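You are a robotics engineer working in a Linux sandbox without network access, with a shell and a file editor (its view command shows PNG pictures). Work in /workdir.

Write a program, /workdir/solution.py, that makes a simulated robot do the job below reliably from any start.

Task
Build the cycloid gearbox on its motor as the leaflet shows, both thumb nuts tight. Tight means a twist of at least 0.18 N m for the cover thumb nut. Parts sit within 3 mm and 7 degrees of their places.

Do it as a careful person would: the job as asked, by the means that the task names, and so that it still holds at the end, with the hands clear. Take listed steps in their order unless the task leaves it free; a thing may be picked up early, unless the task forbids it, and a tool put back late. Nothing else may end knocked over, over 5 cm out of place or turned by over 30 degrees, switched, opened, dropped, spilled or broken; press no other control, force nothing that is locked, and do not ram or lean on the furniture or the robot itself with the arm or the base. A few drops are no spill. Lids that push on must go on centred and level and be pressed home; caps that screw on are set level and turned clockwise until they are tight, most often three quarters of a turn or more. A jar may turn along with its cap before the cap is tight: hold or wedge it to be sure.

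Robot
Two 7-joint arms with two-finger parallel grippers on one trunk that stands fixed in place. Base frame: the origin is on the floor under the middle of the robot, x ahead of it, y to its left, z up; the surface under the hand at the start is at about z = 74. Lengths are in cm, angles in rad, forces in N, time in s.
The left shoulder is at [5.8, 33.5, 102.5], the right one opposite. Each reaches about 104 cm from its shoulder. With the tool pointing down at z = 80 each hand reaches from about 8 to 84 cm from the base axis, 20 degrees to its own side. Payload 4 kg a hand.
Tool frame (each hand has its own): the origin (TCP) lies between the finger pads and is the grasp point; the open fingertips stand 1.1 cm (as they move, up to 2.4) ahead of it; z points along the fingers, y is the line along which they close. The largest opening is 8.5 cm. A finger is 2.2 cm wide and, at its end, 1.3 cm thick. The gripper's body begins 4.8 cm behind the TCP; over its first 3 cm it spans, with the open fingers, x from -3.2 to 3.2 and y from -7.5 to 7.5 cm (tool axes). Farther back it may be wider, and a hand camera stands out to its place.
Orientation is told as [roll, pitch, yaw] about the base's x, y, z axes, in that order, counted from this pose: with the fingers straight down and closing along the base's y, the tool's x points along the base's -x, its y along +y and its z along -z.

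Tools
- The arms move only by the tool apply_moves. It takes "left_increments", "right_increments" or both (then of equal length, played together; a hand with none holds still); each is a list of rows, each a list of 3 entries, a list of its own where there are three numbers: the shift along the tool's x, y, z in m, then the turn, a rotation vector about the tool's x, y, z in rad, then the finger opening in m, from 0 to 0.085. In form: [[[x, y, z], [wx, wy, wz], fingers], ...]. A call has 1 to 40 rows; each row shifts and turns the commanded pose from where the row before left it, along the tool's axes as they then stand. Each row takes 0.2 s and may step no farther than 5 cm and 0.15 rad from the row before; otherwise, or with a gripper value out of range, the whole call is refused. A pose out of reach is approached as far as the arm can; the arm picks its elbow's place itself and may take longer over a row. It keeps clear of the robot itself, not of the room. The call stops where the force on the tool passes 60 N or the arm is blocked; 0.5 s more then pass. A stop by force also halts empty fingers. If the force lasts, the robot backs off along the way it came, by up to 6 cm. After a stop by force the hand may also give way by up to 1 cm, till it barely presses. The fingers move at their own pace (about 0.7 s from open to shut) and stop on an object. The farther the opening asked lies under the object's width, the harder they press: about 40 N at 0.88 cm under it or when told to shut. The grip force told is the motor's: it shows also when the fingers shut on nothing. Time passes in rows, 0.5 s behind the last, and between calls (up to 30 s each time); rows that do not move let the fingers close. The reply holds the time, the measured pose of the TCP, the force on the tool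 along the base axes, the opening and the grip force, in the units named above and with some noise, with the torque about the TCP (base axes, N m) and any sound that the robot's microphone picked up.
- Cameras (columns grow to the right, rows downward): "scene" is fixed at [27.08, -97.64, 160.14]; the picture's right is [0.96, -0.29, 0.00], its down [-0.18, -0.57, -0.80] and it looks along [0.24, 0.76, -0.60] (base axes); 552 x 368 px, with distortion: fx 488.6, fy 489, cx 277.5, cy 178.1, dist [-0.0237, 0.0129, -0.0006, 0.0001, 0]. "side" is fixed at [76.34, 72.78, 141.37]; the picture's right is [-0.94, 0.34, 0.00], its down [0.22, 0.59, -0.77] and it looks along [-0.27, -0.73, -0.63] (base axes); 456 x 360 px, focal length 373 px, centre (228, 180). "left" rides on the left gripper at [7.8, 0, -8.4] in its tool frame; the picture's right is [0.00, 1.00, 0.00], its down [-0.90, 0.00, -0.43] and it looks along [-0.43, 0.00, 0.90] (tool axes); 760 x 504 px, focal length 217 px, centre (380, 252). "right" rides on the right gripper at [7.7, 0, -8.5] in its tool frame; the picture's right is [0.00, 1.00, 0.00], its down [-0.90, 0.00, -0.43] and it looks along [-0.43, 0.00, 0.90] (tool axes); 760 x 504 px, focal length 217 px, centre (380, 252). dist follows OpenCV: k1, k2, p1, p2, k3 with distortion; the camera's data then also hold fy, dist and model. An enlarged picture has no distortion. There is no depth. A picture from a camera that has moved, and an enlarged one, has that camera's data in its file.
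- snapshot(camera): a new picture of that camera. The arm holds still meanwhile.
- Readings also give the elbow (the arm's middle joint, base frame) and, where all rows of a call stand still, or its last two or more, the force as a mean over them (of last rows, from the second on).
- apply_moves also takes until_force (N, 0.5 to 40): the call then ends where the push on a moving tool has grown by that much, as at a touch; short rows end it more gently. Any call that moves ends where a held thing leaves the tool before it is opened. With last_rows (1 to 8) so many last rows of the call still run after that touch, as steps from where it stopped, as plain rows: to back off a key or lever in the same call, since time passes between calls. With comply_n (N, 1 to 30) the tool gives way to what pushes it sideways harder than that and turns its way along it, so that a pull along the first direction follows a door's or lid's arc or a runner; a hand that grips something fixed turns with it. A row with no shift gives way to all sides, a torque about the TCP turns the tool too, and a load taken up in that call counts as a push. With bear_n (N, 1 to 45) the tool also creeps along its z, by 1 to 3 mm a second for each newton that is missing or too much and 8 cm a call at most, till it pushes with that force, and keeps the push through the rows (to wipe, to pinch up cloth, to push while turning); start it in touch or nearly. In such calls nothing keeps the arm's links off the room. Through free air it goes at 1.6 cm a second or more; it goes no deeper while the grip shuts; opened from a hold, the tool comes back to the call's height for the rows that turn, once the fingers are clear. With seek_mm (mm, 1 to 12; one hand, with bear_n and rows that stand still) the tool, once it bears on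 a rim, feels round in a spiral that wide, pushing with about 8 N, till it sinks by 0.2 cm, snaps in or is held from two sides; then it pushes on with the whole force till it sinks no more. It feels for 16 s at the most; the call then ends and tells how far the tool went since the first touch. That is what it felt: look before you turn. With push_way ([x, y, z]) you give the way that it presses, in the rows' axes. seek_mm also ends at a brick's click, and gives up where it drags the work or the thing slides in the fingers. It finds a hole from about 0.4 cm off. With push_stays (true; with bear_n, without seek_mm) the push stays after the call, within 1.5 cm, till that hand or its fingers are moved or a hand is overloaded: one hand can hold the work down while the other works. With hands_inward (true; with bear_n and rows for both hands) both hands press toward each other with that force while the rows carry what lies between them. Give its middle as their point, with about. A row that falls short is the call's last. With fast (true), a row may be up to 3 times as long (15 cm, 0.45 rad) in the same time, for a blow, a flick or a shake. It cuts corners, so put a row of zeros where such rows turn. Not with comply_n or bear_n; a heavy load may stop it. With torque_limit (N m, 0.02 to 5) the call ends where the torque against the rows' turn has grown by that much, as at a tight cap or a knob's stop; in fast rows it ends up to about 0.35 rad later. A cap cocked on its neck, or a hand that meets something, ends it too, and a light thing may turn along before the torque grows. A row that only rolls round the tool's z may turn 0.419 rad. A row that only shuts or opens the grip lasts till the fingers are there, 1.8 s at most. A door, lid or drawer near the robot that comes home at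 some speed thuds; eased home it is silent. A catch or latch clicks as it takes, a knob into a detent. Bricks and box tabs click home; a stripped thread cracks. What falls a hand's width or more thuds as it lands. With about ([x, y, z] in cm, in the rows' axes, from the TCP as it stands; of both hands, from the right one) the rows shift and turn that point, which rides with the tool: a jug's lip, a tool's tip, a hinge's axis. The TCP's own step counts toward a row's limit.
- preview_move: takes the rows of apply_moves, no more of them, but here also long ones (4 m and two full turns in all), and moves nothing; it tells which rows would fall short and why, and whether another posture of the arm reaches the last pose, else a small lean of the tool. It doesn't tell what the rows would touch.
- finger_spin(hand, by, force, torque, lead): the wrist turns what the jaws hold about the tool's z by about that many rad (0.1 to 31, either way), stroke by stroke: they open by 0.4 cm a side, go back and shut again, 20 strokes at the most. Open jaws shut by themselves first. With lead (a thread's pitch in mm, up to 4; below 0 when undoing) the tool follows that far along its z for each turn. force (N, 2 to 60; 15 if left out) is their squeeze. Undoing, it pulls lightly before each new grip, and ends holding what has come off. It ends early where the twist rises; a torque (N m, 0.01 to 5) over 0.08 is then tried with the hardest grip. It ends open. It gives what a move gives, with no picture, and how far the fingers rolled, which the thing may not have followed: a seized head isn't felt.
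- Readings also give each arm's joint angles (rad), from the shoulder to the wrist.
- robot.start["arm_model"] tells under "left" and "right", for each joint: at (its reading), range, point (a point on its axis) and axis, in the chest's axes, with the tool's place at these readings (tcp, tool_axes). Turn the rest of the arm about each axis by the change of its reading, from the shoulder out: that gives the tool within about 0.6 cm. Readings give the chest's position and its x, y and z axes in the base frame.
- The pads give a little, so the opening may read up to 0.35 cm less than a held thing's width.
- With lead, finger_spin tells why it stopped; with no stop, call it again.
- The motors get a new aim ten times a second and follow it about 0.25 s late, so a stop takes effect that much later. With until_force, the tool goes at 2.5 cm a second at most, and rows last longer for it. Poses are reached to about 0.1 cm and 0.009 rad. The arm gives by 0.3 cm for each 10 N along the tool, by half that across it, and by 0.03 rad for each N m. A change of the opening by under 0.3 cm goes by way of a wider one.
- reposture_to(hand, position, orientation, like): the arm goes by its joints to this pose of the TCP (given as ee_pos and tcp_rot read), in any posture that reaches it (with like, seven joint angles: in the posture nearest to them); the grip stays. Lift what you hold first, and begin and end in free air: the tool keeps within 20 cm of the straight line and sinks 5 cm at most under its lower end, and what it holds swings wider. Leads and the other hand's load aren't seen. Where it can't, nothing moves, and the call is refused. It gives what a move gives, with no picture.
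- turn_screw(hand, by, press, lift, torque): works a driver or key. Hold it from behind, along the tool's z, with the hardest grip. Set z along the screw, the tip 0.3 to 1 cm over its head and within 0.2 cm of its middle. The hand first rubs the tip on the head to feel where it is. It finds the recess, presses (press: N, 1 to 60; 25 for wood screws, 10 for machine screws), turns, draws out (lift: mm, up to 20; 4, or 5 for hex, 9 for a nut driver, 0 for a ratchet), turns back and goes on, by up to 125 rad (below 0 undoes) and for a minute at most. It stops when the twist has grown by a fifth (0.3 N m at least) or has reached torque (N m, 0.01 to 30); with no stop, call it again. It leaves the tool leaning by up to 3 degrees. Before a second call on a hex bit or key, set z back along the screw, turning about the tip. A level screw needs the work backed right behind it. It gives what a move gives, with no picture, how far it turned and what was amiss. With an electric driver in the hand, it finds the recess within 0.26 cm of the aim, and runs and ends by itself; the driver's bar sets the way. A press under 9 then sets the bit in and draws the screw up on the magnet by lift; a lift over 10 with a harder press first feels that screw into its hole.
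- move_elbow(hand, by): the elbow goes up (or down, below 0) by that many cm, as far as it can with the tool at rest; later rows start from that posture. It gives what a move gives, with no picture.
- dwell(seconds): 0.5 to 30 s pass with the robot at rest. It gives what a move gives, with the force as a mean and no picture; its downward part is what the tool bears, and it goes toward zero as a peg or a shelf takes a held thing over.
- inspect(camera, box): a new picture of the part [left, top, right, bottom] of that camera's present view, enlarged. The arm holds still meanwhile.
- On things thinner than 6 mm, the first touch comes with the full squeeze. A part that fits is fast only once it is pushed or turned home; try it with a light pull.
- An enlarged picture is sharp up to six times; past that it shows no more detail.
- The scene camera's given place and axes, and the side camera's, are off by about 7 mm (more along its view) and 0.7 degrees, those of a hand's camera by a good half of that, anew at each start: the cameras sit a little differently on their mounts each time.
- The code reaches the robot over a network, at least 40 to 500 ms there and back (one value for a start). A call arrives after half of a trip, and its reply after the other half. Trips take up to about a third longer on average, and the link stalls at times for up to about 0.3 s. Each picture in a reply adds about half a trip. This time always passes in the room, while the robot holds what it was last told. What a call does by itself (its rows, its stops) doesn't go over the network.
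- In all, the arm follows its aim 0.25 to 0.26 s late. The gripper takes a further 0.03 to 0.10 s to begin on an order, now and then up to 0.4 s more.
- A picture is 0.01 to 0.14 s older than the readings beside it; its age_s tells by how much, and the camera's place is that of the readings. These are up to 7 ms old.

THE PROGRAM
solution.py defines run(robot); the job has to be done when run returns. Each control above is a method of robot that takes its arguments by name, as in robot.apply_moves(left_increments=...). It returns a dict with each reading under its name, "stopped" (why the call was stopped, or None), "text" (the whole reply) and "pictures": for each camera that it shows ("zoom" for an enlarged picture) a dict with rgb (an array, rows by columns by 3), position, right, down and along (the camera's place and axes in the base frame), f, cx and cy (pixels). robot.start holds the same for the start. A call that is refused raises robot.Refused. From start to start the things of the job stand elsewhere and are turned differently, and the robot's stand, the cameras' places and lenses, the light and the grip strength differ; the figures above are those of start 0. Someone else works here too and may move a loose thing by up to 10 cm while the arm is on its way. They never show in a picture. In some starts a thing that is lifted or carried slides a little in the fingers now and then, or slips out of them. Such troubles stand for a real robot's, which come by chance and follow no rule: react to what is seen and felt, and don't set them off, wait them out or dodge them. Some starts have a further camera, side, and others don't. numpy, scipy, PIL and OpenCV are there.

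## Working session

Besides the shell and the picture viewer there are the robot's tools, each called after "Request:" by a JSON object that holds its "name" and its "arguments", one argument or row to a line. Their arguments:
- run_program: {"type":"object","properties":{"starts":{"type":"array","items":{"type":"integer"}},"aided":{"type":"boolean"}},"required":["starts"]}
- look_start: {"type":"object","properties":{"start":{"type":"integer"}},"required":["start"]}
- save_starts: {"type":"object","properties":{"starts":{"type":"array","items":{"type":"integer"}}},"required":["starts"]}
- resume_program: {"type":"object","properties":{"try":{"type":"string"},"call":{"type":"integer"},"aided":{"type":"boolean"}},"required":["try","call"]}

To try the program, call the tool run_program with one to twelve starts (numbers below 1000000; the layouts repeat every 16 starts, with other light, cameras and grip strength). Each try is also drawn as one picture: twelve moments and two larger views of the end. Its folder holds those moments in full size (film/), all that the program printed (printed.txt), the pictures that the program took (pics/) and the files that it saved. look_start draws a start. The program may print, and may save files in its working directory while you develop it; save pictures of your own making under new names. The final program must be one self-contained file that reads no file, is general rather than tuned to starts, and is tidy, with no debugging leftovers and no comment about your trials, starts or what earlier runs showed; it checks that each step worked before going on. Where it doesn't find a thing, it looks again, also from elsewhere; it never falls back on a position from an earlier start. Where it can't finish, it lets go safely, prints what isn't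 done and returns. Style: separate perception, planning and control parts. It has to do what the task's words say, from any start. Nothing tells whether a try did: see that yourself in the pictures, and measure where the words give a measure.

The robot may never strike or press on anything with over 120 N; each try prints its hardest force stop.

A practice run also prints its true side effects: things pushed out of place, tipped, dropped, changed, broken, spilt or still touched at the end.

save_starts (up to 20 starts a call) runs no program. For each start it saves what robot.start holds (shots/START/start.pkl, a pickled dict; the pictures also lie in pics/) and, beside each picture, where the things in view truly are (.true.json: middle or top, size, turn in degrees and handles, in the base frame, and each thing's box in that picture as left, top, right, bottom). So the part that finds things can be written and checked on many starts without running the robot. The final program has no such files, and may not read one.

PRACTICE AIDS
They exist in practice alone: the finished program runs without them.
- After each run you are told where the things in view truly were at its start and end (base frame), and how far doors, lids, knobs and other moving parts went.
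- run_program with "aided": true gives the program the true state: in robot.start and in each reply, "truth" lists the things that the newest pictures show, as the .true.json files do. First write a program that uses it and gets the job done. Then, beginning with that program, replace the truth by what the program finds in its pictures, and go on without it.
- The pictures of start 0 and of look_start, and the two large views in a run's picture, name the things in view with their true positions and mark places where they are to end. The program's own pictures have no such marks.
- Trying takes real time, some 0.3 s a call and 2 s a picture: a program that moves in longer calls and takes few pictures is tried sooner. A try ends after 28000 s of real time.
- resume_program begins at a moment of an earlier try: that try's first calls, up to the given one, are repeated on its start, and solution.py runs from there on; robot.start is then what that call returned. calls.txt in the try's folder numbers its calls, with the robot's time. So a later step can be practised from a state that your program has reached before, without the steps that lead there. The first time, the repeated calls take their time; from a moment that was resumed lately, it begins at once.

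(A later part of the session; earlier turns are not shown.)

Request:
{"name": "run_program", "arguments": {
  "starts": [124,125,126,127,128,129,130,131,132,133,134,135]
}}

```text
start 124: the program ran to its end; ended at 1502 s after 508 calls; force stops 0; side effects: none; picture: runs/052_start124/film.png
truly, at the start (base frame, cm): yellow cam middle [64.4, -4.5, 74.6], turned -44.0 degrees; orange lobed disc middle [52.9, -18.1, 74.5], turned -127.0 degrees; green cam middle [56.6, -0.1, 74.6], turned -33.0 degrees; blue lobed disc middle [64.9, 19.2, 74.5], turned -121.0 degrees; ring roller middle [56.9, -29.4, 76.9], turned -96.0 degrees; ring roller middle [56.5, -33.5, 76.9], turned -96.0 degrees; ring roller middle [56.0, -37.7, 76.9], turned -96.0 degrees; ring roller middle [55.6, -41.9, 76.9], turned -96.0 degrees; ring roller middle [61.9, -29.9, 76.9], turned -96.0 degrees; ring roller middle [61.4, -34.0, 76.9], turned -96.0 degrees; ring roller middle [61.0, -38.2, 76.9], turned -96.0 degrees; ring roller middle [60.6, -42.4, 76.9], turned -96.0 degrees; output flange middle [73.6, 16.5, 76.9], turned -108.0 degrees; ball bearing middle [68.8, 2.6, 74.5], turned 88.0 degrees; gearbox cover middle [74.6, -35.1, 74.9], turned -157.0 degrees; cover thumb nut middle [63.1, 30.5, 74.7], turned 92.0 degrees
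truly, at the end (base frame, cm): yellow cam middle [63.4, -16.2, 80.8], turned -91.0 degrees; orange lobed disc middle [63.4, -16.2, 80.9], turned 115.0 degrees; green cam middle [63.4, -15.8, 82.1], turned -92.0 degrees; blue lobed disc middle [63.3, -15.8, 82.1], turned -141.0 degrees; ring roller middle [65.7, -13.7, 81.5], turned -66.0 degrees; ring roller middle [63.4, -12.7, 81.5], turned 175.0 degrees; ring roller middle [61.0, -13.6, 81.5], turned -110.0 degrees; ring roller middle [61.1, -18.3, 81.5], turned -81.0 degrees; ring roller middle [66.7, -16.0, 81.5], turned -126.0 degrees; ring roller middle [65.7, -18.3, 81.5], turned -111.0 degrees; ring roller middle [63.4, -19.3, 81.5], turned -96.0 degrees; ring roller middle [60.1, -16.0, 81.5], turned -97.0 degrees; output flange middle [63.4, -16.0, 83.6], turned -142.0 degrees; ball bearing middle [63.4, -16.0, 83.9], turned 51.0 degrees; gearbox cover middle [63.4, -15.9, 84.8], turned -90.0 degrees; cover thumb nut middle [63.4, -9.6, 85.4], turned -34.0 degrees
Trying again: the roller has slipped out of the fingers.
Trying again: the bearing has slipped out of the fingers.
The gearbox is built and both thumb nuts are tight.

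start 125: the program ran to its end; ended at 1330 s after 473 calls; force stops 0; side effects: none; picture: runs/052_start125/film.png
truly, at the start (base frame, cm): yellow cam middle [53.6, -0.6, 74.6], turned 165.0 degrees; orange lobed disc middle [62.1, 33.3, 74.5], turned -56.0 degrees; green cam middle [75.6, 46.8, 74.6], turned -24.0 degrees; blue lobed disc middle [67.8, 48.0, 74.5], turned 103.0 degrees; ring roller middle [58.1, -16.9, 76.9], turned -93.0 degrees; ring roller middle [57.9, -21.1, 76.9], turned -93.0 degrees; ring roller middle [57.7, -25.3, 76.9], turned -93.0 degrees; ring roller middle [57.5, -29.5, 76.9], turned -93.0 degrees; ring roller middle [63.1, -17.2, 76.9], turned -93.0 degrees; ring roller middle [62.9, -21.4, 76.9], turned -93.0 degrees; ring roller middle [62.7, -25.6, 76.9], turned -93.0 degrees; ring roller middle [62.5, -29.8, 76.9], turned -93.0 degrees; output flange middle [54.0, 45.1, 76.9], turned 110.0 degrees; ball bearing middle [55.4, 15.6, 74.5], turned 93.0 degrees; gearbox cover middle [74.0, -1.3, 74.9], turned 82.0 degrees; cover thumb nut middle [79.1, 18.6, 74.7], turned -29.0 degrees
truly, at the end (base frame, cm): yellow cam middle [63.4, 3.8, 80.8], turned -89.0 degrees; orange lobed disc middle [63.5, 4.0, 80.9], turned -90.0 degrees; blue lobed disc middle [63.5, 4.3, 82.1], turned 65.0 degrees; ring roller middle [66.7, 4.0, 81.5], turned -79.0 degrees; ring roller middle [65.7, 1.7, 81.5], turned -48.0 degrees; ring roller middle [61.1, 6.4, 81.5], turned -101.0 degrees; ring roller middle [60.1, 4.0, 81.5], turned -63.0 degrees; ring roller middle [65.7, 6.4, 81.5], turned -101.0 degrees; ring roller middle [63.4, 7.3, 81.5], turned -146.0 degrees; ring roller middle [63.4, 0.7, 81.5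], turned -93.0 degrees; ring roller middle [61.1, 1.7, 81.5], turned -131.0 degrees; output flange middle [63.4, 4.1, 83.6], turned 115.0 degrees; ball bearing middle [63.4, 4.0, 83.9], turned 166.0 degrees; gearbox cover middle [63.5, 4.1, 84.8], turned 90.0 degrees; cover thumb nut middle [63.4, 10.4, 85.4], turned -80.0 degrees; cover thumb nut middle [63.4, -2.4, 85.4], turned 124.0 degrees
Trying again: the flange is not where it was.
The gearbox is built and both thumb nuts are tight.

start 126: the program ran to its end; ended at 1213 s after 439 calls; force stops 0; side effects: none; picture: runs/052_start126/film.png
truly, at the start (base frame, cm): yellow cam middle [72.1, 18.3, 74.6], turned -180.0 degrees; orange lobed disc middle [75.1, -6.1, 74.5], turned 131.0 degrees; green cam middle [47.3, -17.6, 74.6], turned -138.0 degrees; blue lobed disc middle [47.1, 3.0, 74.5], turned 118.0 degrees; ring roller middle [53.9, -34.2, 76.9], turned -92.0 degrees; ring roller middle [53.7, -38.4, 76.9], turned -92.0 degrees; ring roller middle [53.6, -42.6, 76.9], turned -92.0 degrees; ring roller middle [53.4, -46.8, 76.9], turned -92.0 degrees; ring roller middle [58.9, -34.5, 76.9], turned -92.0 degrees; ring roller middle [58.7, -38.6, 76.9], turned -92.0 degrees; ring roller middle [58.6, -42.8, 76.9], turned -92.0 degrees; ring roller middle [58.4, -47.0, 76.9], turned -92.0 degrees; output flange middle [61.1, 17.4, 76.9], turned -35.0 degrees; ball bearing middle [62.7, 2.6, 74.5], turned -121.0 degrees; gearbox cover middle [73.1, -31.2, 74.9], turned 74.0 degrees; cover thumb nut middle [48.7, -4.8, 74.7], turned 0.0 degrees
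truly, at the end (base frame, cm): yellow cam middle [58.4, -16.2, 80.8], turned -92.0 degrees; orange lobed disc middle [58.5, -16.2, 80.9], turned 167.0 degrees; green cam middle [58.4, -15.8, 82.1], turned -90.0 degrees; blue lobed disc middle [58.3, -15.8, 82.1], turned 168.0 degrees; ring roller middle [60.7, -13.7, 81.5], turned -70.0 degrees; ring roller middle [58.4, -12.7, 81.5], turned 169.0 degrees; ring roller middle [56.0, -13.6, 81.5], turned -2.0 degrees; ring roller middle [56.0, -18.3, 81.5], turned -78.0 degrees; ring roller middle [61.7, -16.0, 81.5], turned -116.0 degrees; ring roller middle [60.7, -18.3, 81.5], turned -115.0 degrees; ring roller middle [58.4, -19.3, 81.5], turned -93.0 degrees; ring roller middle [55.1, -16.0, 81.5], turned -18.0 degrees; output flange middle [58.4, -16.0, 83.6], turned -142.0 degrees; ball bearing middle [58.5, -16.0, 83.9], turned -163.0 degrees; gearbox cover middle [58.5, -16.0, 84.8], turned 90.0 degrees; cover thumb nut middle [58.4, -22.4, 85.4], turned -24.0 degrees
Trying again: the roller has slid in the fingers.
The gearbox is built and both thumb nuts are tight.

start 127: the program ran to its end; ended at 1623 s after 631 calls; force stops 0; side effects: none; picture: runs/052_start127/film.png
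truly, at the start (base frame, cm): yellow cam middle [66.9, 27.0, 74.6], turned -92.0 degrees; orange lobed disc middle [75.4, 30.7, 74.5], turned 54.0 degrees; green cam middle [80.6, 20.2, 74.6], turned -73.0 degrees; blue lobed disc middle [53.4, 13.5, 74.5], turned -7.0 degrees; ring roller middle [58.1, -18.3, 76.9], turned -113.0 degrees; ring roller middle [56.4, -22.1, 76.9], turned -113.0 degrees; ring roller middle [54.8, -26.0, 76.9], turned -113.0 degrees; ring roller middle [53.1, -29.9, 76.9], turned -113.0 degrees; ring roller middle [62.7, -20.2, 76.9], turned -113.0 degrees; ring roller middle [61.0, -24.1, 76.9], turned -113.0 degrees; ring roller middle [59.4, -28.0, 76.9], turned -113.0 degrees; ring roller middle [57.7, -31.8, 76.9], turned -113.0 degrees; output flange middle [66.0, 47.3, 76.9], turned -63.0 degrees; ball bearing middle [73.6, 8.6, 74.5], turned -45.0 degrees; gearbox cover middle [75.4, -15.8, 74.9], turned -70.0 degrees; cover thumb nut middle [76.1, -2.2, 74.7], turned 82.0 degrees
truly, at the end (base frame, cm): yellow cam middle [63.4, -1.2, 80.8], turned -88.0 degrees; orange lobed disc middle [63.3, -1.2, 80.9], turned 15.0 degrees; green cam middle [63.4, -0.8, 82.1], turned -89.0 degrees; blue lobed disc middle [63.5, -0.9, 82.1], turned -38.0 degrees; ring roller middle [65.8, 1.4, 81.5], turned -106.0 degrees; ring roller middle [63.4, 2.3, 81.5], turned -23.0 degrees; ring roller middle [61.1, 1.3, 81.5], turned -106.0 degrees; ring roller middle [60.1, -1.0, 81.5], turned -91.0 degrees; ring roller middle [66.7, -1.0, 81.5], turned -63.0 degrees; ring roller middle [65.8, -3.3, 81.5], turned -106.0 degrees; ring roller middle [63.4, -4.3, 81.5], turned -90.0 degrees; ring roller middle [61.1, -3.3, 81.5], turned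 -158.0 degrees; output flange middle [63.4, -1.0, 83.6], turned -37.0 degrees; ball bearing middle [63.4, -1.0, 83.9], turned -67.0 degrees; gearbox cover middle [63.4, -1.0, 84.8], turned -89.0 degrees; cover thumb nut middle [63.4, -7.4, 85.4], turned 54.0 degrees
Fitting the green cam again.
Fitting the blue disc again.
Fitting the green cam again.
Fitting the blue disc again.
The gearbox is built and both thumb nuts are tight.

start 128: the program ran to its end; ended at 1241 s after 422 calls; force stops 0; side effects: none; picture: runs/052_start128/film.png
truly, at the start (base frame, cm): yellow cam middle [71.2, -3.4, 74.6], turned -17.0 degrees; orange lobed disc middle [55.8, 7.6, 74.5], turned -151.0 degrees; green cam middle [44.6, -10.2, 74.6], turned -2.0 degrees; blue lobed disc middle [49.3, 23.2, 74.5], turned -172.0 degrees; ring roller middle [46.0, -24.9, 76.9], turned -71.0 degrees; ring roller middle [47.3, -28.9, 76.9], turned -71.0 degrees; ring roller middle [48.6, -32.9, 76.9], turned -71.0 degrees; ring roller middle [50.0, -36.9, 76.9], turned -71.0 degrees; ring roller middle [50.7, -23.3, 76.9], turned -71.0 degrees; ring roller middle [52.0, -27.3, 76.9], turned -71.0 degrees; ring roller middle [53.4, -31.3, 76.9], turned -71.0 degrees; ring roller middle [54.7, -35.3, 76.9], turned -71.0 degrees; output flange middle [59.8, 38.6, 76.9], turned 89.0 degrees; ball bearing middle [64.2, -19.1, 74.5], turned -109.0 degrees; gearbox cover middle [76.2, -24.8, 74.9], turned 56.0 degrees; cover thumb nut middle [55.9, 21.9, 74.7], turned 172.0 degrees
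truly, at the end (base frame, cm): yellow cam middle [58.4, -6.2, 80.8], turned -90.0 degrees; orange lobed disc middle [58.5, -6.1, 80.9], turned -142.0 degrees; green cam middle [58.4, -5.8, 82.1], turned -91.0 degrees; blue lobed disc middle [58.3, -5.8, 82.1], turned 167.0 degrees; ring roller middle [58.4, -2.7, 81.5], turned -19.0 degrees; ring roller middle [56.1, -3.7, 81.5], turned -4.0 degrees; ring roller middle [58.4, -9.3, 81.5], turned 11.0 degrees; ring roller middle [56.1, -8.3, 81.5], turned -109.0 degrees; ring roller middle [60.7, -3.6, 81.5], turned -101.0 degrees; ring roller middle [61.7, -6.0, 81.5], turned 33.0 degrees; ring roller middle [60.8, -8.3, 81.5], turned -12.0 degrees; ring roller middle [55.1, -6.0, 81.5], turned -42.0 degrees; output flange middle [58.4, -6.0, 83.6], turned 63.0 degrees; ball bearing middle [58.3, -6.0, 83.9], turned -151.0 degrees; gearbox cover middle [58.3, -6.1, 84.8], turned 90.0 degrees; cover thumb nut middle [58.4, -12.4, 85.4], turned 85.0 degrees
The gearbox is built and both thumb nuts are tight.

start 129: the program ran to its end; ended at 1556 s after 531 calls; force stops 0; side effects: none; picture: runs/052_start129/film.png
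truly, at the start (base frame, cm): yellow cam middle [51.0, -11.7, 74.6], turned 139.0 degrees; orange lobed disc middle [71.5, 15.8, 74.5], turned 155.0 degrees; green cam middle [77.4, -2.2, 74.6], turned -152.0 degrees; blue lobed disc middle [60.5, 15.9, 74.5], turned 8.0 degrees; ring roller middle [53.1, -30.5, 76.9], turned -89.0 degrees; ring roller middle [53.2, -34.7, 76.9], turned -89.0 degrees; ring roller middle [53.3, -38.9, 76.9], turned -89.0 degrees; ring roller middle [53.4, -43.1, 76.9], turned -89.0 degrees; ring roller middle [58.1, -30.4, 76.9], turned -89.0 degrees; ring roller middle [58.2, -34.6, 76.9], turned -89.0 degrees; ring roller middle [58.3, -38.8, 76.9], turned -89.0 degrees; ring roller middle [58.4, -43.0, 76.9], turned -89.0 degrees; output flange middle [73.2, 32.6, 76.9], turned 92.0 degrees; ball bearing middle [59.9, 4.3, 74.5], turned -154.0 degrees; gearbox cover middle [73.3, -35.3, 74.9], turned -128.0 degrees; cover thumb nut middle [83.4, 0.2, 74.7], turned -132.0 degrees
truly, at the end (base frame, cm): yellow cam middle [63.4, -11.2, 80.8], turned -89.0 degrees; orange lobed disc middle [63.5, -11.2, 80.9], turned 116.0 degrees; green cam middle [63.4, -10.8, 82.1], turned -90.0 degrees; blue lobed disc middle [63.5, -10.7, 82.1], turned 13.0 degrees; ring roller middle [65.7, -8.6, 81.5], turned -59.0 degrees; ring roller middle [63.4, -7.7, 81.5], turned 166.0 degrees; ring roller middle [61.0, -8.7, 81.5], turned -104.0 degrees; ring roller middle [60.1, -11.0, 81.5], turned -14.0 degrees; ring roller middle [66.7, -11.0, 81.5], turned -111.0 degrees; ring roller middle [65.8, -13.3, 81.5], turned -104.0 degrees; ring roller middle [63.4, -14.3, 81.5], turned -88.0 degrees; ring roller middle [61.1, -13.3, 81.5],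 turned 153.0 degrees; output flange middle [63.4, -11.0, 83.6], turned 13.0 degrees; ball bearing middle [63.4, -11.0, 83.9], turned -160.0 degrees; gearbox cover middle [63.4, -10.9, 84.8], turned -90.0 degrees; cover thumb nut middle [63.4, -17.4, 85.4], turned 121.0 degrees
Trying again: the roller has slipped out of the fingers.
Trying again: the flange is not where it was.
The gearbox is built and both thumb nuts are tight.

start 130: the program ran to its end; ended at 1423 s after 512 calls; force stops 0; side effects: none; picture: runs/052_start130/film.png
truly, at the start (base frame, cm): yellow cam middle [80.4, 38.9, 74.6], turned 68.0 degrees; orange lobed disc middle [70.3, 34.2, 74.5], turned 24.0 degrees; green cam middle [50.8, 25.4, 74.6], turned -2.0 degrees; blue lobed disc middle [54.8, 15.2, 74.5], turned -73.0 degrees; ring roller middle [63.3, -17.8, 76.9], turned -87.0 degrees; ring roller middle [63.5, -22.0, 76.9], turned -87.0 degrees; ring roller middle [63.7, -26.2, 76.9], turned -87.0 degrees; ring roller middle [63.9, -30.4, 76.9], turned -87.0 degrees; ring roller middle [68.3, -17.6, 76.9], turned -87.0 degrees; ring roller middle [68.5, -21.8, 76.9], turned -87.0 degrees; ring roller middle [68.7, -26.0, 76.9], turned -87.0 degrees; ring roller middle [68.9, -30.2, 76.9], turned -87.0 degrees; output flange middle [54.5, 45.1, 76.9], turned -119.0 degrees; ball bearing middle [66.1, 20.2, 74.5], turned 101.0 degrees; gearbox cover middle [74.8, 0.6, 74.9], turned -85.0 degrees; cover thumb nut middle [52.1, 5.3, 74.7], turned 165.0 degrees
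truly, at the end (base frame, cm): yellow cam middle [63.4, -1.2, 80.8], turned -90.0 degrees; orange lobed disc middle [63.4, -1.1, 80.9], turned -39.0 degrees; green cam middle [63.4, -0.8, 82.1], turned -91.0 degrees; blue lobed disc middle [63.4, -1.0, 82.1], turned -90.0 degrees; ring roller middle [66.7, -1.0, 81.5], turned -49.0 degrees; ring roller middle [63.4, 2.3, 81.5], turned -12.0 degrees; ring roller middle [61.1, 1.3, 81.5], turned -94.0 degrees; ring roller middle [60.1, -1.0, 81.5], turned 11.0 degrees; ring roller middle [65.7, 1.4, 81.5], turned -101.0 degrees; ring roller middle [65.7, -3.4, 81.5], turned -94.0 degrees; ring roller middle [63.4, -4.3, 81.5], turned -82.0 degrees; ring roller middle [61.1, -3.4, 81.5], turned -133.0 degrees; output flange middle [63.4, -0.9, 83.6], turned -141.0 degrees; ball bearing middle [63.4, -0.9, 83.9], turned 86.0 degrees; gearbox cover middle [63.4, -1.0, 84.8], turned -90.0 degrees; cover thumb nut middle [63.4, -7.4, 85.4], turned 137.0 degrees
Trying again: the roller has slipped out of the fingers.
Trying again: the roller does not go in.
Trying again: the roller has slipped out of the fingers.
Trying again: the roller has slipped out of the fingers.
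The gearbox is built and both thumb nuts are tight.

start 131: the program ran to its end; ended at 1444 s after 522 calls; force stops 0; side effects: none; picture: runs/052_start131/film.png
truly, at the start (base frame, cm): yellow cam middle [54.3, 41.8, 74.6], turned -121.0 degrees; orange lobed disc middle [90.8, 28.5, 74.5], turned 2.0 degrees; green cam middle [56.8, -7.1, 74.6], turned -89.0 degrees; blue lobed disc middle [51.6, 13.7, 74.5], turned 44.0 degrees; ring roller middle [56.0, -15.5, 76.9], turned -87.0 degrees; ring roller middle [56.2, -19.7, 76.9], turned -87.0 degrees; ring roller middle [56.4, -23.9, 76.9], turned -87.0 degrees; ring roller middle [56.6, -28.1, 76.9], turned -87.0 degrees; ring roller middle [61.0, -15.3, 76.9], turned -87.0 degrees; ring roller middle [61.2, -19.5, 76.9], turned -87.0 degrees; ring roller middle [61.4, -23.7, 76.9], turned -87.0 degrees; ring roller middle [61.6, -27.9, 76.9], turned -87.0 degrees; output flange middle [70.3, 16.5, 76.9], turned -5.0 degrees; ball bearing middle [75.8, -0.2, 74.5], turned 51.0 degrees; gearbox cover middle [77.6, -15.5, 74.9], turned 77.0 degrees; cover thumb nut middle [72.3, 28.3, 74.7], turned -19.0 degrees
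truly, at the end (base frame, cm): yellow cam middle [63.4, 3.8, 80.8], turned -90.0 degrees; orange lobed disc middle [63.3, 3.9, 80.9], turned -36.0 degrees; green cam middle [63.4, 4.2, 82.1], turned -91.0 degrees; blue lobed disc middle [63.5, 4.2, 82.1], turned 13.0 degrees; ring roller middle [66.7, 4.0, 81.5], turned -65.0 degrees; ring roller middle [65.8, 1.7, 81.5], turned -50.0 degrees; ring roller middle [63.4, 0.7, 81.5], turned -86.0 degrees; ring roller middle [61.0, 1.7, 81.5], turned -125.0 degrees; ring roller middle [65.8, 6.3, 81.5], turned -170.0 degrees; ring roller middle [63.4, 7.3, 81.5], turned -132.0 degrees; ring roller middle [61.1, 6.3, 81.5], turned -94.0 degrees; ring roller middle [60.1, 4.0, 81.5], turned -57.0 degrees; output flange middle [63.4, 4.0, 83.6], turned 65.0 degrees; ball bearing middle [63.4, 4.0, 83.9], turned 7.0 degrees; gearbox cover middle [63.5, 4.0, 84.8], turned 90.0 degrees; cover thumb nut middle [63.4, 10.4, 85.4], turned -71.0 degrees
Trying again: the blue disc does not go in.
Fitting the green cam again.
Fitting the blue disc again.
The gearbox is built and both thumb nuts are tight.

start 132: the program ran to its end; ended at 1278 s after 456 calls; force stops 0; side effects: none; picture: runs/052_start132/film.png
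truly, at the start (base frame, cm): yellow cam middle [73.2, -4.5, 74.6], turned 26.0 degrees; orange lobed disc middle [51.5, -14.8, 74.5], turned -118.0 degrees; green cam middle [69.9, -22.8, 74.6], turned -50.0 degrees; blue lobed disc middle [61.1, 18.8, 74.5], turned 134.0 degrees; ring roller middle [51.5, -23.6, 76.9], turned -89.0 degrees; ring roller middle [51.5, -27.8, 76.9], turned -89.0 degrees; ring roller middle [51.6, -32.0, 76.9], turned -89.0 degrees; ring roller middle [51.7, -36.2, 76.9], turned -89.0 degrees; ring roller middle [56.5, -23.6, 76.9], turned -89.0 degrees; ring roller middle [56.5, -27.8, 76.9], turned -89.0 degrees; ring roller middle [56.6, -32.0, 76.9], turned -89.0 degrees; ring roller middle [56.7, -36.2, 76.9], turned -89.0 degrees; output flange middle [63.7, 3.5, 76.9], turned -47.0 degrees; ball bearing middle [54.8, -0.5, 74.5], turned 8.0 degrees; gearbox cover middle [79.2, -35.3, 74.9], turned 18.0 degrees; cover thumb nut middle [74.0, 27.0, 74.7], turned -35.0 degrees
truly, at the end (base frame, cm): yellow cam middle [63.4, -11.2, 80.8], turned -91.0 degrees; orange lobed disc middle [63.4, -11.1, 80.9], turned -90.0 degrees; green cam middle [63.4, -10.8, 82.1], turned -91.0 degrees; blue lobed disc middle [63.3, -10.8, 82.1], turned 167.0 degrees; ring roller middle [65.8, -8.7, 81.5], turned -66.0 degrees; ring roller middle [63.4, -7.7, 81.5], turned 166.0 degrees; ring roller middle [61.1, -8.7, 81.5], turned -104.0 degrees; ring roller middle [60.1, -11.0, 81.5], turned -7.0 degrees; ring roller middle [66.7, -11.0, 81.5], turned -111.0 degrees; ring roller middle [65.8, -13.4, 81.5], turned -103.0 degrees; ring roller middle [63.4, -14.3, 81.5], turned -81.0 degrees; ring roller middle [61.0, -13.3, 81.5], turned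 -74.0 degrees; output flange middle [63.4, -11.0, 83.6], turned -39.0 degrees; ball bearing middle [63.4, -11.0, 83.9], turned -61.0 degrees; gearbox cover middle [63.4, -11.0, 84.8], turned 90.0 degrees; cover thumb nut middle [63.4, -4.6, 85.4], turned -108.0 degrees
Trying again: the yellow cam is not where it was.
The gearbox is built and both thumb nuts are tight.

start 133: the program ran to its end; ended at 1381 s after 502 calls; force stops 0; side effects: none; picture: runs/052_start133/film.png
truly, at the start (base frame, cm): yellow cam middle [79.6, 24.3, 74.6], turned -90.0 degrees; orange lobed disc middle [55.3, 16.1, 74.5], turned 106.0 degrees; green cam middle [76.8, 13.6, 74.6], turned 143.0 degrees; blue lobed disc middle [67.2, 14.6, 74.5], turned -59.0 degrees; ring roller middle [61.1, -30.2, 76.9], turned -94.0 degrees; ring roller middle [60.8, -34.4, 76.9], turned -94.0 degrees; ring roller middle [60.5, -38.6, 76.9], turned -94.0 degrees; ring roller middle [60.2, -42.8, 76.9], turned -94.0 degrees; ring roller middle [66.1, -30.6, 76.9], turned -94.0 degrees; ring roller middle [65.8, -34.8, 76.9], turned -94.0 degrees; ring roller middle [65.5, -39.0, 76.9], turned -94.0 degrees; ring roller middle [65.2, -43.1, 76.9], turned -94.0 degrees; output flange middle [58.5, 0.8, 76.9], turned 49.0 degrees; ball bearing middle [71.6, 22.4, 74.5], turned 19.0 degrees; gearbox cover middle [76.6, -8.9, 74.9], turned 67.0 degrees; cover thumb nut middle [73.5, 5.7, 74.7], turned -43.0 degrees
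truly, at the end (base frame, cm): yellow cam middle [63.4, -11.2, 80.8], turned -91.0 degrees; orange lobed disc middle [63.5, -11.3, 80.9], turned 115.0 degrees; green cam middle [63.4, -10.8, 82.1], turned -90.0 degrees; blue lobed disc middle [63.4, -11.0, 82.1], turned -90.0 degrees; ring roller middle [65.7, -8.7, 81.5], turned -72.0 degrees; ring roller middle [63.4, -7.7, 81.5], turned 168.0 degrees; ring roller middle [63.4, -14.3, 81.5], turned -94.0 degrees; ring roller middle [61.1, -13.4, 81.5], turned -79.0 degrees; ring roller middle [66.7, -11.0, 81.5], turned -117.0 degrees; ring roller middle [65.8, -13.3, 81.5], turned -110.0 degrees; ring roller middle [61.1, -8.7, 81.5], turned -109.0 degrees; ring roller middle [60.1, -11.0, 81.5], turned -19.0 degrees; output flange middle [63.4, -11.0, 83.6], turned 64.0 degrees; ball bearing middle [63.4, -11.0, 83.9], turned -1.0 degrees; gearbox cover middle [63.4, -11.0, 84.8], turned 90.0 degrees; cover thumb nut middle [63.4, -17.4, 85.4], turned -91.0 degrees
Trying again: the bearing has slipped out of the fingers.
Trying again: the cover has slipped out of the fingers.
The gearbox is built and both thumb nuts are tight.

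start 134: the program ran to its end; ended at 1355 s after 491 calls; force stops 0; side effects: none; picture: runs/052_start134/film.png
truly, at the start (base frame, cm): yellow cam middle [49.3, -6.2, 74.6], turned -84.0 degrees; orange lobed disc middle [67.4, 24.2, 74.5], turned 110.0 degrees; green cam middle [75.1, -9.8, 74.6], turned 122.0 degrees; blue lobed disc middle [56.2, 28.8, 74.5], turned -137.0 degrees; ring roller middle [50.6, -22.4, 76.9], turned -55.0 degrees; ring roller middle [53.0, -25.9, 76.9], turned -55.0 degrees; ring roller middle [55.5, -29.3, 76.9], turned -55.0 degrees; ring roller middle [57.9, -32.7, 76.9], turned -55.0 degrees; ring roller middle [54.7, -19.6, 76.9], turned -55.0 degrees; ring roller middle [57.1, -23.0, 76.9], turned -55.0 degrees; ring roller middle [59.6, -26.4, 76.9], turned -55.0 degrees; ring roller middle [62.0, -29.8, 76.9], turned -55.0 degrees; output flange middle [55.3, 10.6, 76.9], turned -40.0 degrees; ball bearing middle [73.8, 13.3, 74.5], turned 140.0 degrees; gearbox cover middle [74.4, -28.6, 74.9], turned -122.0 degrees; cover thumb nut middle [81.3, -16.0, 74.7], turned -91.0 degrees
truly, at the end (base frame, cm): yellow cam middle [63.4, -11.2, 80.8], turned -90.0 degrees; orange lobed disc middle [63.4, -11.2, 80.9], turned 64.0 degrees; green cam middle [63.4, -10.8, 82.1], turned -88.0 degrees; blue lobed disc middle [63.3, -10.8, 82.1], turned 167.0 degrees; ring roller middle [63.4, -7.7, 81.5], turned -92.0 degrees; ring roller middle [63.4, -14.3, 81.5], turned 5.0 degrees; ring roller middle [61.1, -13.3, 81.5], turned -41.0 degrees; ring roller middle [60.1, -11.0, 81.5], turned 13.0 degrees; ring roller middle [66.7, -11.0, 81.5], turned -19.0 degrees; ring roller middle [65.7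, -8.6, 81.5], turned 34.0 degrees; ring roller middle [65.7, -13.3, 81.5], turned 28.0 degrees; ring roller middle [61.1, -8.7, 81.5], turned -32.0 degrees; output flange middle [63.4, -11.0, 83.6], turned -38.0 degrees; ball bearing middle [63.4, -11.0, 83.9], turned 81.0 degrees; gearbox cover middle [63.5, -10.9, 84.8], turned -90.0 degrees; cover thumb nut middle [63.4, -17.4, 85.4], turned -120.0 degrees
Fitting the bearing again.
The gearbox is built and both thumb nuts are tight.

start 135: the program ran to its end; ended at 1397 s after 500 calls; force stops 0; side effects: none; picture: runs/052_start135/film.png
truly, at the start (base frame, cm): yellow cam middle [57.9, 24.3, 74.6], turned 51.0 degrees; orange lobed disc middle [74.2, 23.8, 74.5], turned -164.0 degrees; green cam middle [66.1, -28.2, 74.6], turned 117.0 degrees; blue lobed disc middle [87.5, 10.4, 74.5], turned 170.0 degrees; ring roller middle [58.5, -39.3, 76.9], turned -63.0 degrees; ring roller middle [60.4, -43.0, 76.9], turned -63.0 degrees; ring roller middle [62.3, -46.8, 76.9], turned -63.0 degrees; ring roller middle [64.2, -50.5, 76.9], turned -63.0 degrees; ring roller middle [63.0, -37.0, 76.9], turned -63.0 degrees; ring roller middle [64.9, -40.8, 76.9], turned -63.0 degrees; ring roller middle [66.8, -44.5, 76.9], turned -63.0 degrees; ring roller middle [68.6, -48.3, 76.9], turned -63.0 degrees; output flange middle [54.7, -21.0, 76.9], turned -92.0 degrees; ball bearing middle [64.6, 14.8, 74.5], turned -2.0 degrees; gearbox cover middle [83.1, -6.6, 74.9], turned 118.0 degrees; cover thumb nut middle [66.3, 4.0, 74.7], turned -86.0 degrees
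truly, at the end (base frame, cm): yellow cam middle [68.4, -16.2, 80.8], turned -91.0 degrees; orange lobed disc middle [68.5, -16.2, 80.9], turned 169.0 degrees; green cam middle [68.4, -15.8, 82.1], turned -90.0 degrees; blue lobed disc middle [68.3, -15.8, 82.1], turned 167.0 degrees; ring roller middle [70.7, -18.4, 81.5], turned 5.0 degrees; ring roller middle [68.4, -12.7, 81.5], turned -86.0 degrees; ring roller middle [66.1, -13.6, 81.5], turned -10.0 degrees; ring roller middle [65.1, -16.0, 81.5], turned 27.0 degrees; ring roller middle [71.7, -16.0, 81.5], turned -10.0 degrees; ring roller middle [70.7, -13.6, 81.5], turned 51.0 degrees; ring roller middle [68.4, -19.3, 81.5], turned 20.0 degrees; ring roller middle [66.1, -18.4, 81.5], turned -56.0 degrees; output flange middle [68.4, -16.0, 83.6], turned -90.0 degrees; ball bearing middle [68.4, -16.0, 83.9], turned -51.0 degrees; gearbox cover middle [68.4, -16.0, 84.8], turned 90.0 degrees; cover thumb nut middle [68.4, -22.4, 85.4], turned 176.0 degrees
Trying again: the green cam has slid in the fingers.
Trying again: the green cam has slid in the fingers.
Trying again: the green cam has slid in the fingers.
Trying again: the roller has slid in the fingers.
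The gearbox is built and both thumb nuts are tight.
```

```bash
cd /workdir && cmp solution.py final_052.py && echo same && wc -l solution.py && ls runs | tail -15 && python -c "import ast;ast.parse(open('solution.py').read())" && grep -n -i -E "open\(|start [0-9]|run 0|trial|debug|truth|imwrite|\.save\(" solution.py | head
```

```text
same
2228 solution.py
051_start12
051_start3
051_start5
052_start124
052_start125
052_start126
052_start127
052_start128
052_start129
052_start130
052_start131
052_start132
052_start133
052_start134
052_start135
562:            trial = values + change
563:            terms = [trial]
566:                miss = outline.misses(placed(trial)) / width
```

View /workdir/runs/052_start125/film.png

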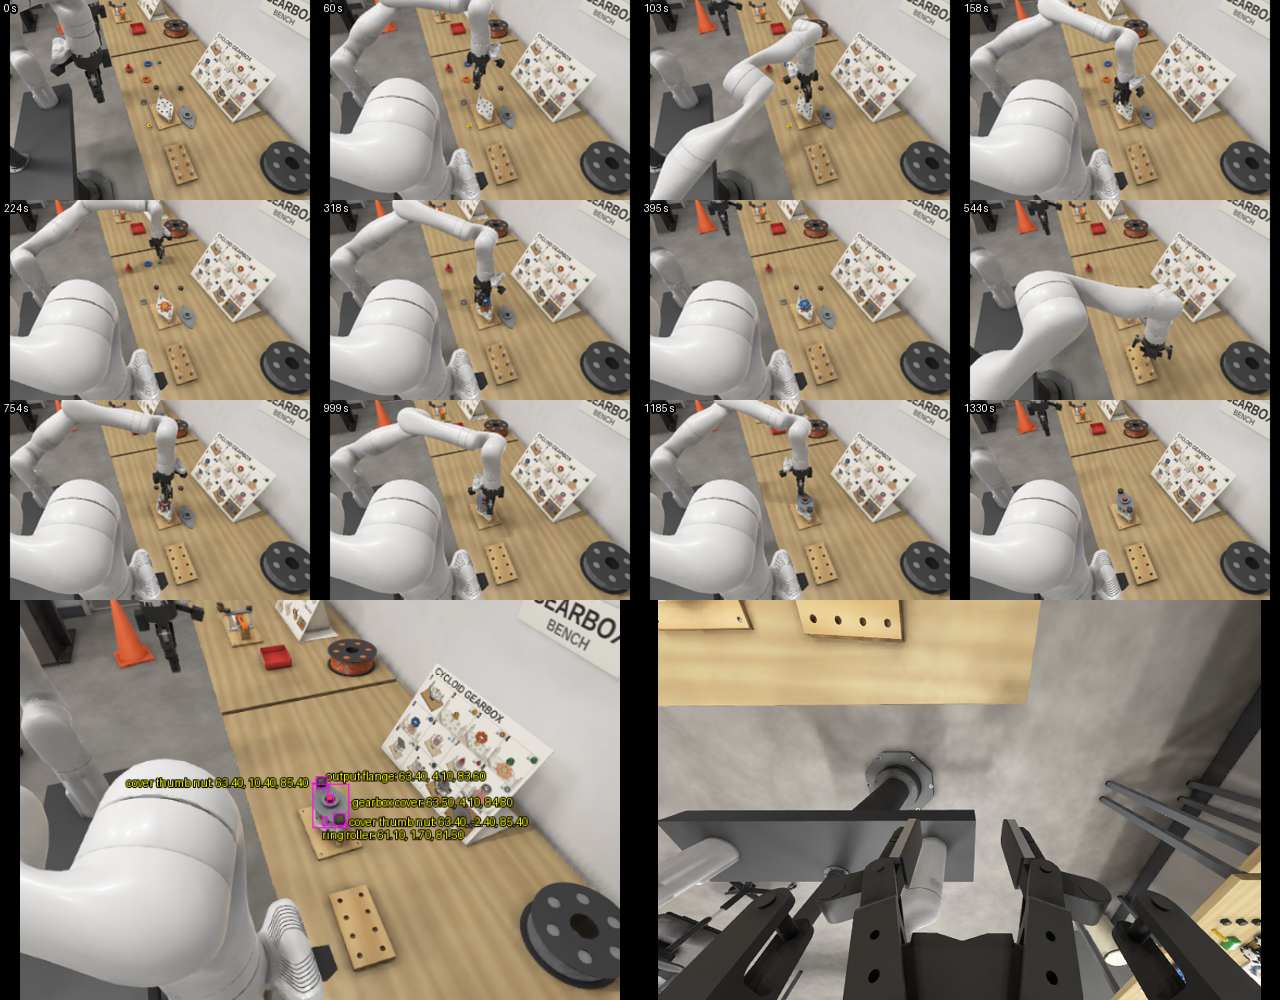

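View /workdir/runs/052_start133/film.png

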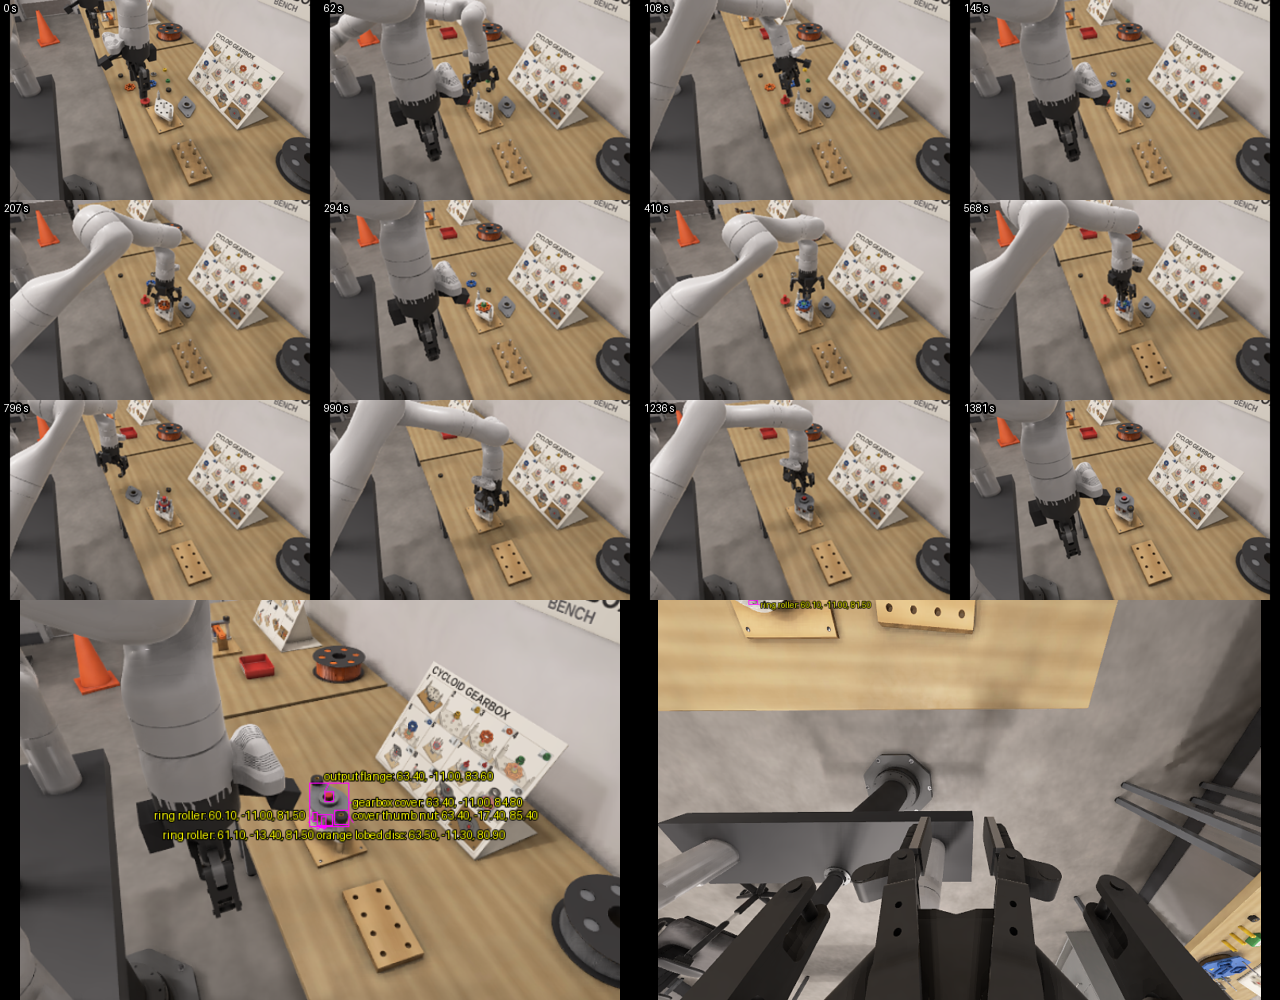

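```bash
cd /workdir && for d in runs/052_start*; do echo "== $d"; grep -v -i -E "is (in|on) place|^$" $d/printed.txt | cut -c1-170 | tail -14; done
```

```text
== runs/052_start124
Trying again: the roller has slipped out of the fingers.
Trying again: the bearing has slipped out of the fingers.
The gearbox is built and both thumb nuts are tight.
== runs/052_start125
Trying again: the flange is not where it was.
The gearbox is built and both thumb nuts are tight.
== runs/052_start126
Trying again: the roller has slid in the fingers.
The gearbox is built and both thumb nuts are tight.
== runs/052_start127
Fitting the green cam again.
Fitting the blue disc again.
Fitting the green cam again.
Fitting the blue disc again.
The gearbox is built and both thumb nuts are tight.
== runs/052_start128
The gearbox is built and both thumb nuts are tight.
== runs/052_start129
Trying again: the roller has slipped out of the fingers.
Trying again: the flange is not where it was.
The gearbox is built and both thumb nuts are tight.
== runs/052_start130
Trying again: the roller has slipped out of the fingers.
Trying again: the roller does not go in.
Trying again: the roller has slipped out of the fingers.
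Trying again: the roller has slipped out of the fingers.
The gearbox is built and both thumb nuts are tight.
== runs/052_start131
Trying again: the blue disc does not go in.
Fitting the green cam again.
Fitting the blue disc again.
The gearbox is built and both thumb nuts are tight.
== runs/052_start132
Trying again: the yellow cam is not where it was.
The gearbox is built and both thumb nuts are tight.
== runs/052_start133
Trying again: the bearing has slipped out of the fingers.
Trying again: the cover has slipped out of the fingers.
The gearbox is built and both thumb nuts are tight.
== runs/052_start134
Fitting the bearing again.
The gearbox is built and both thumb nuts are tight.
== runs/052_start135
Trying again: the green cam has slid in the fingers.
Trying again: the green cam has slid in the fingers.
Trying again: the green cam has slid in the fingers.
Trying again: the roller has slid in the fingers.
The gearbox is built and both thumb nuts are tight.
```

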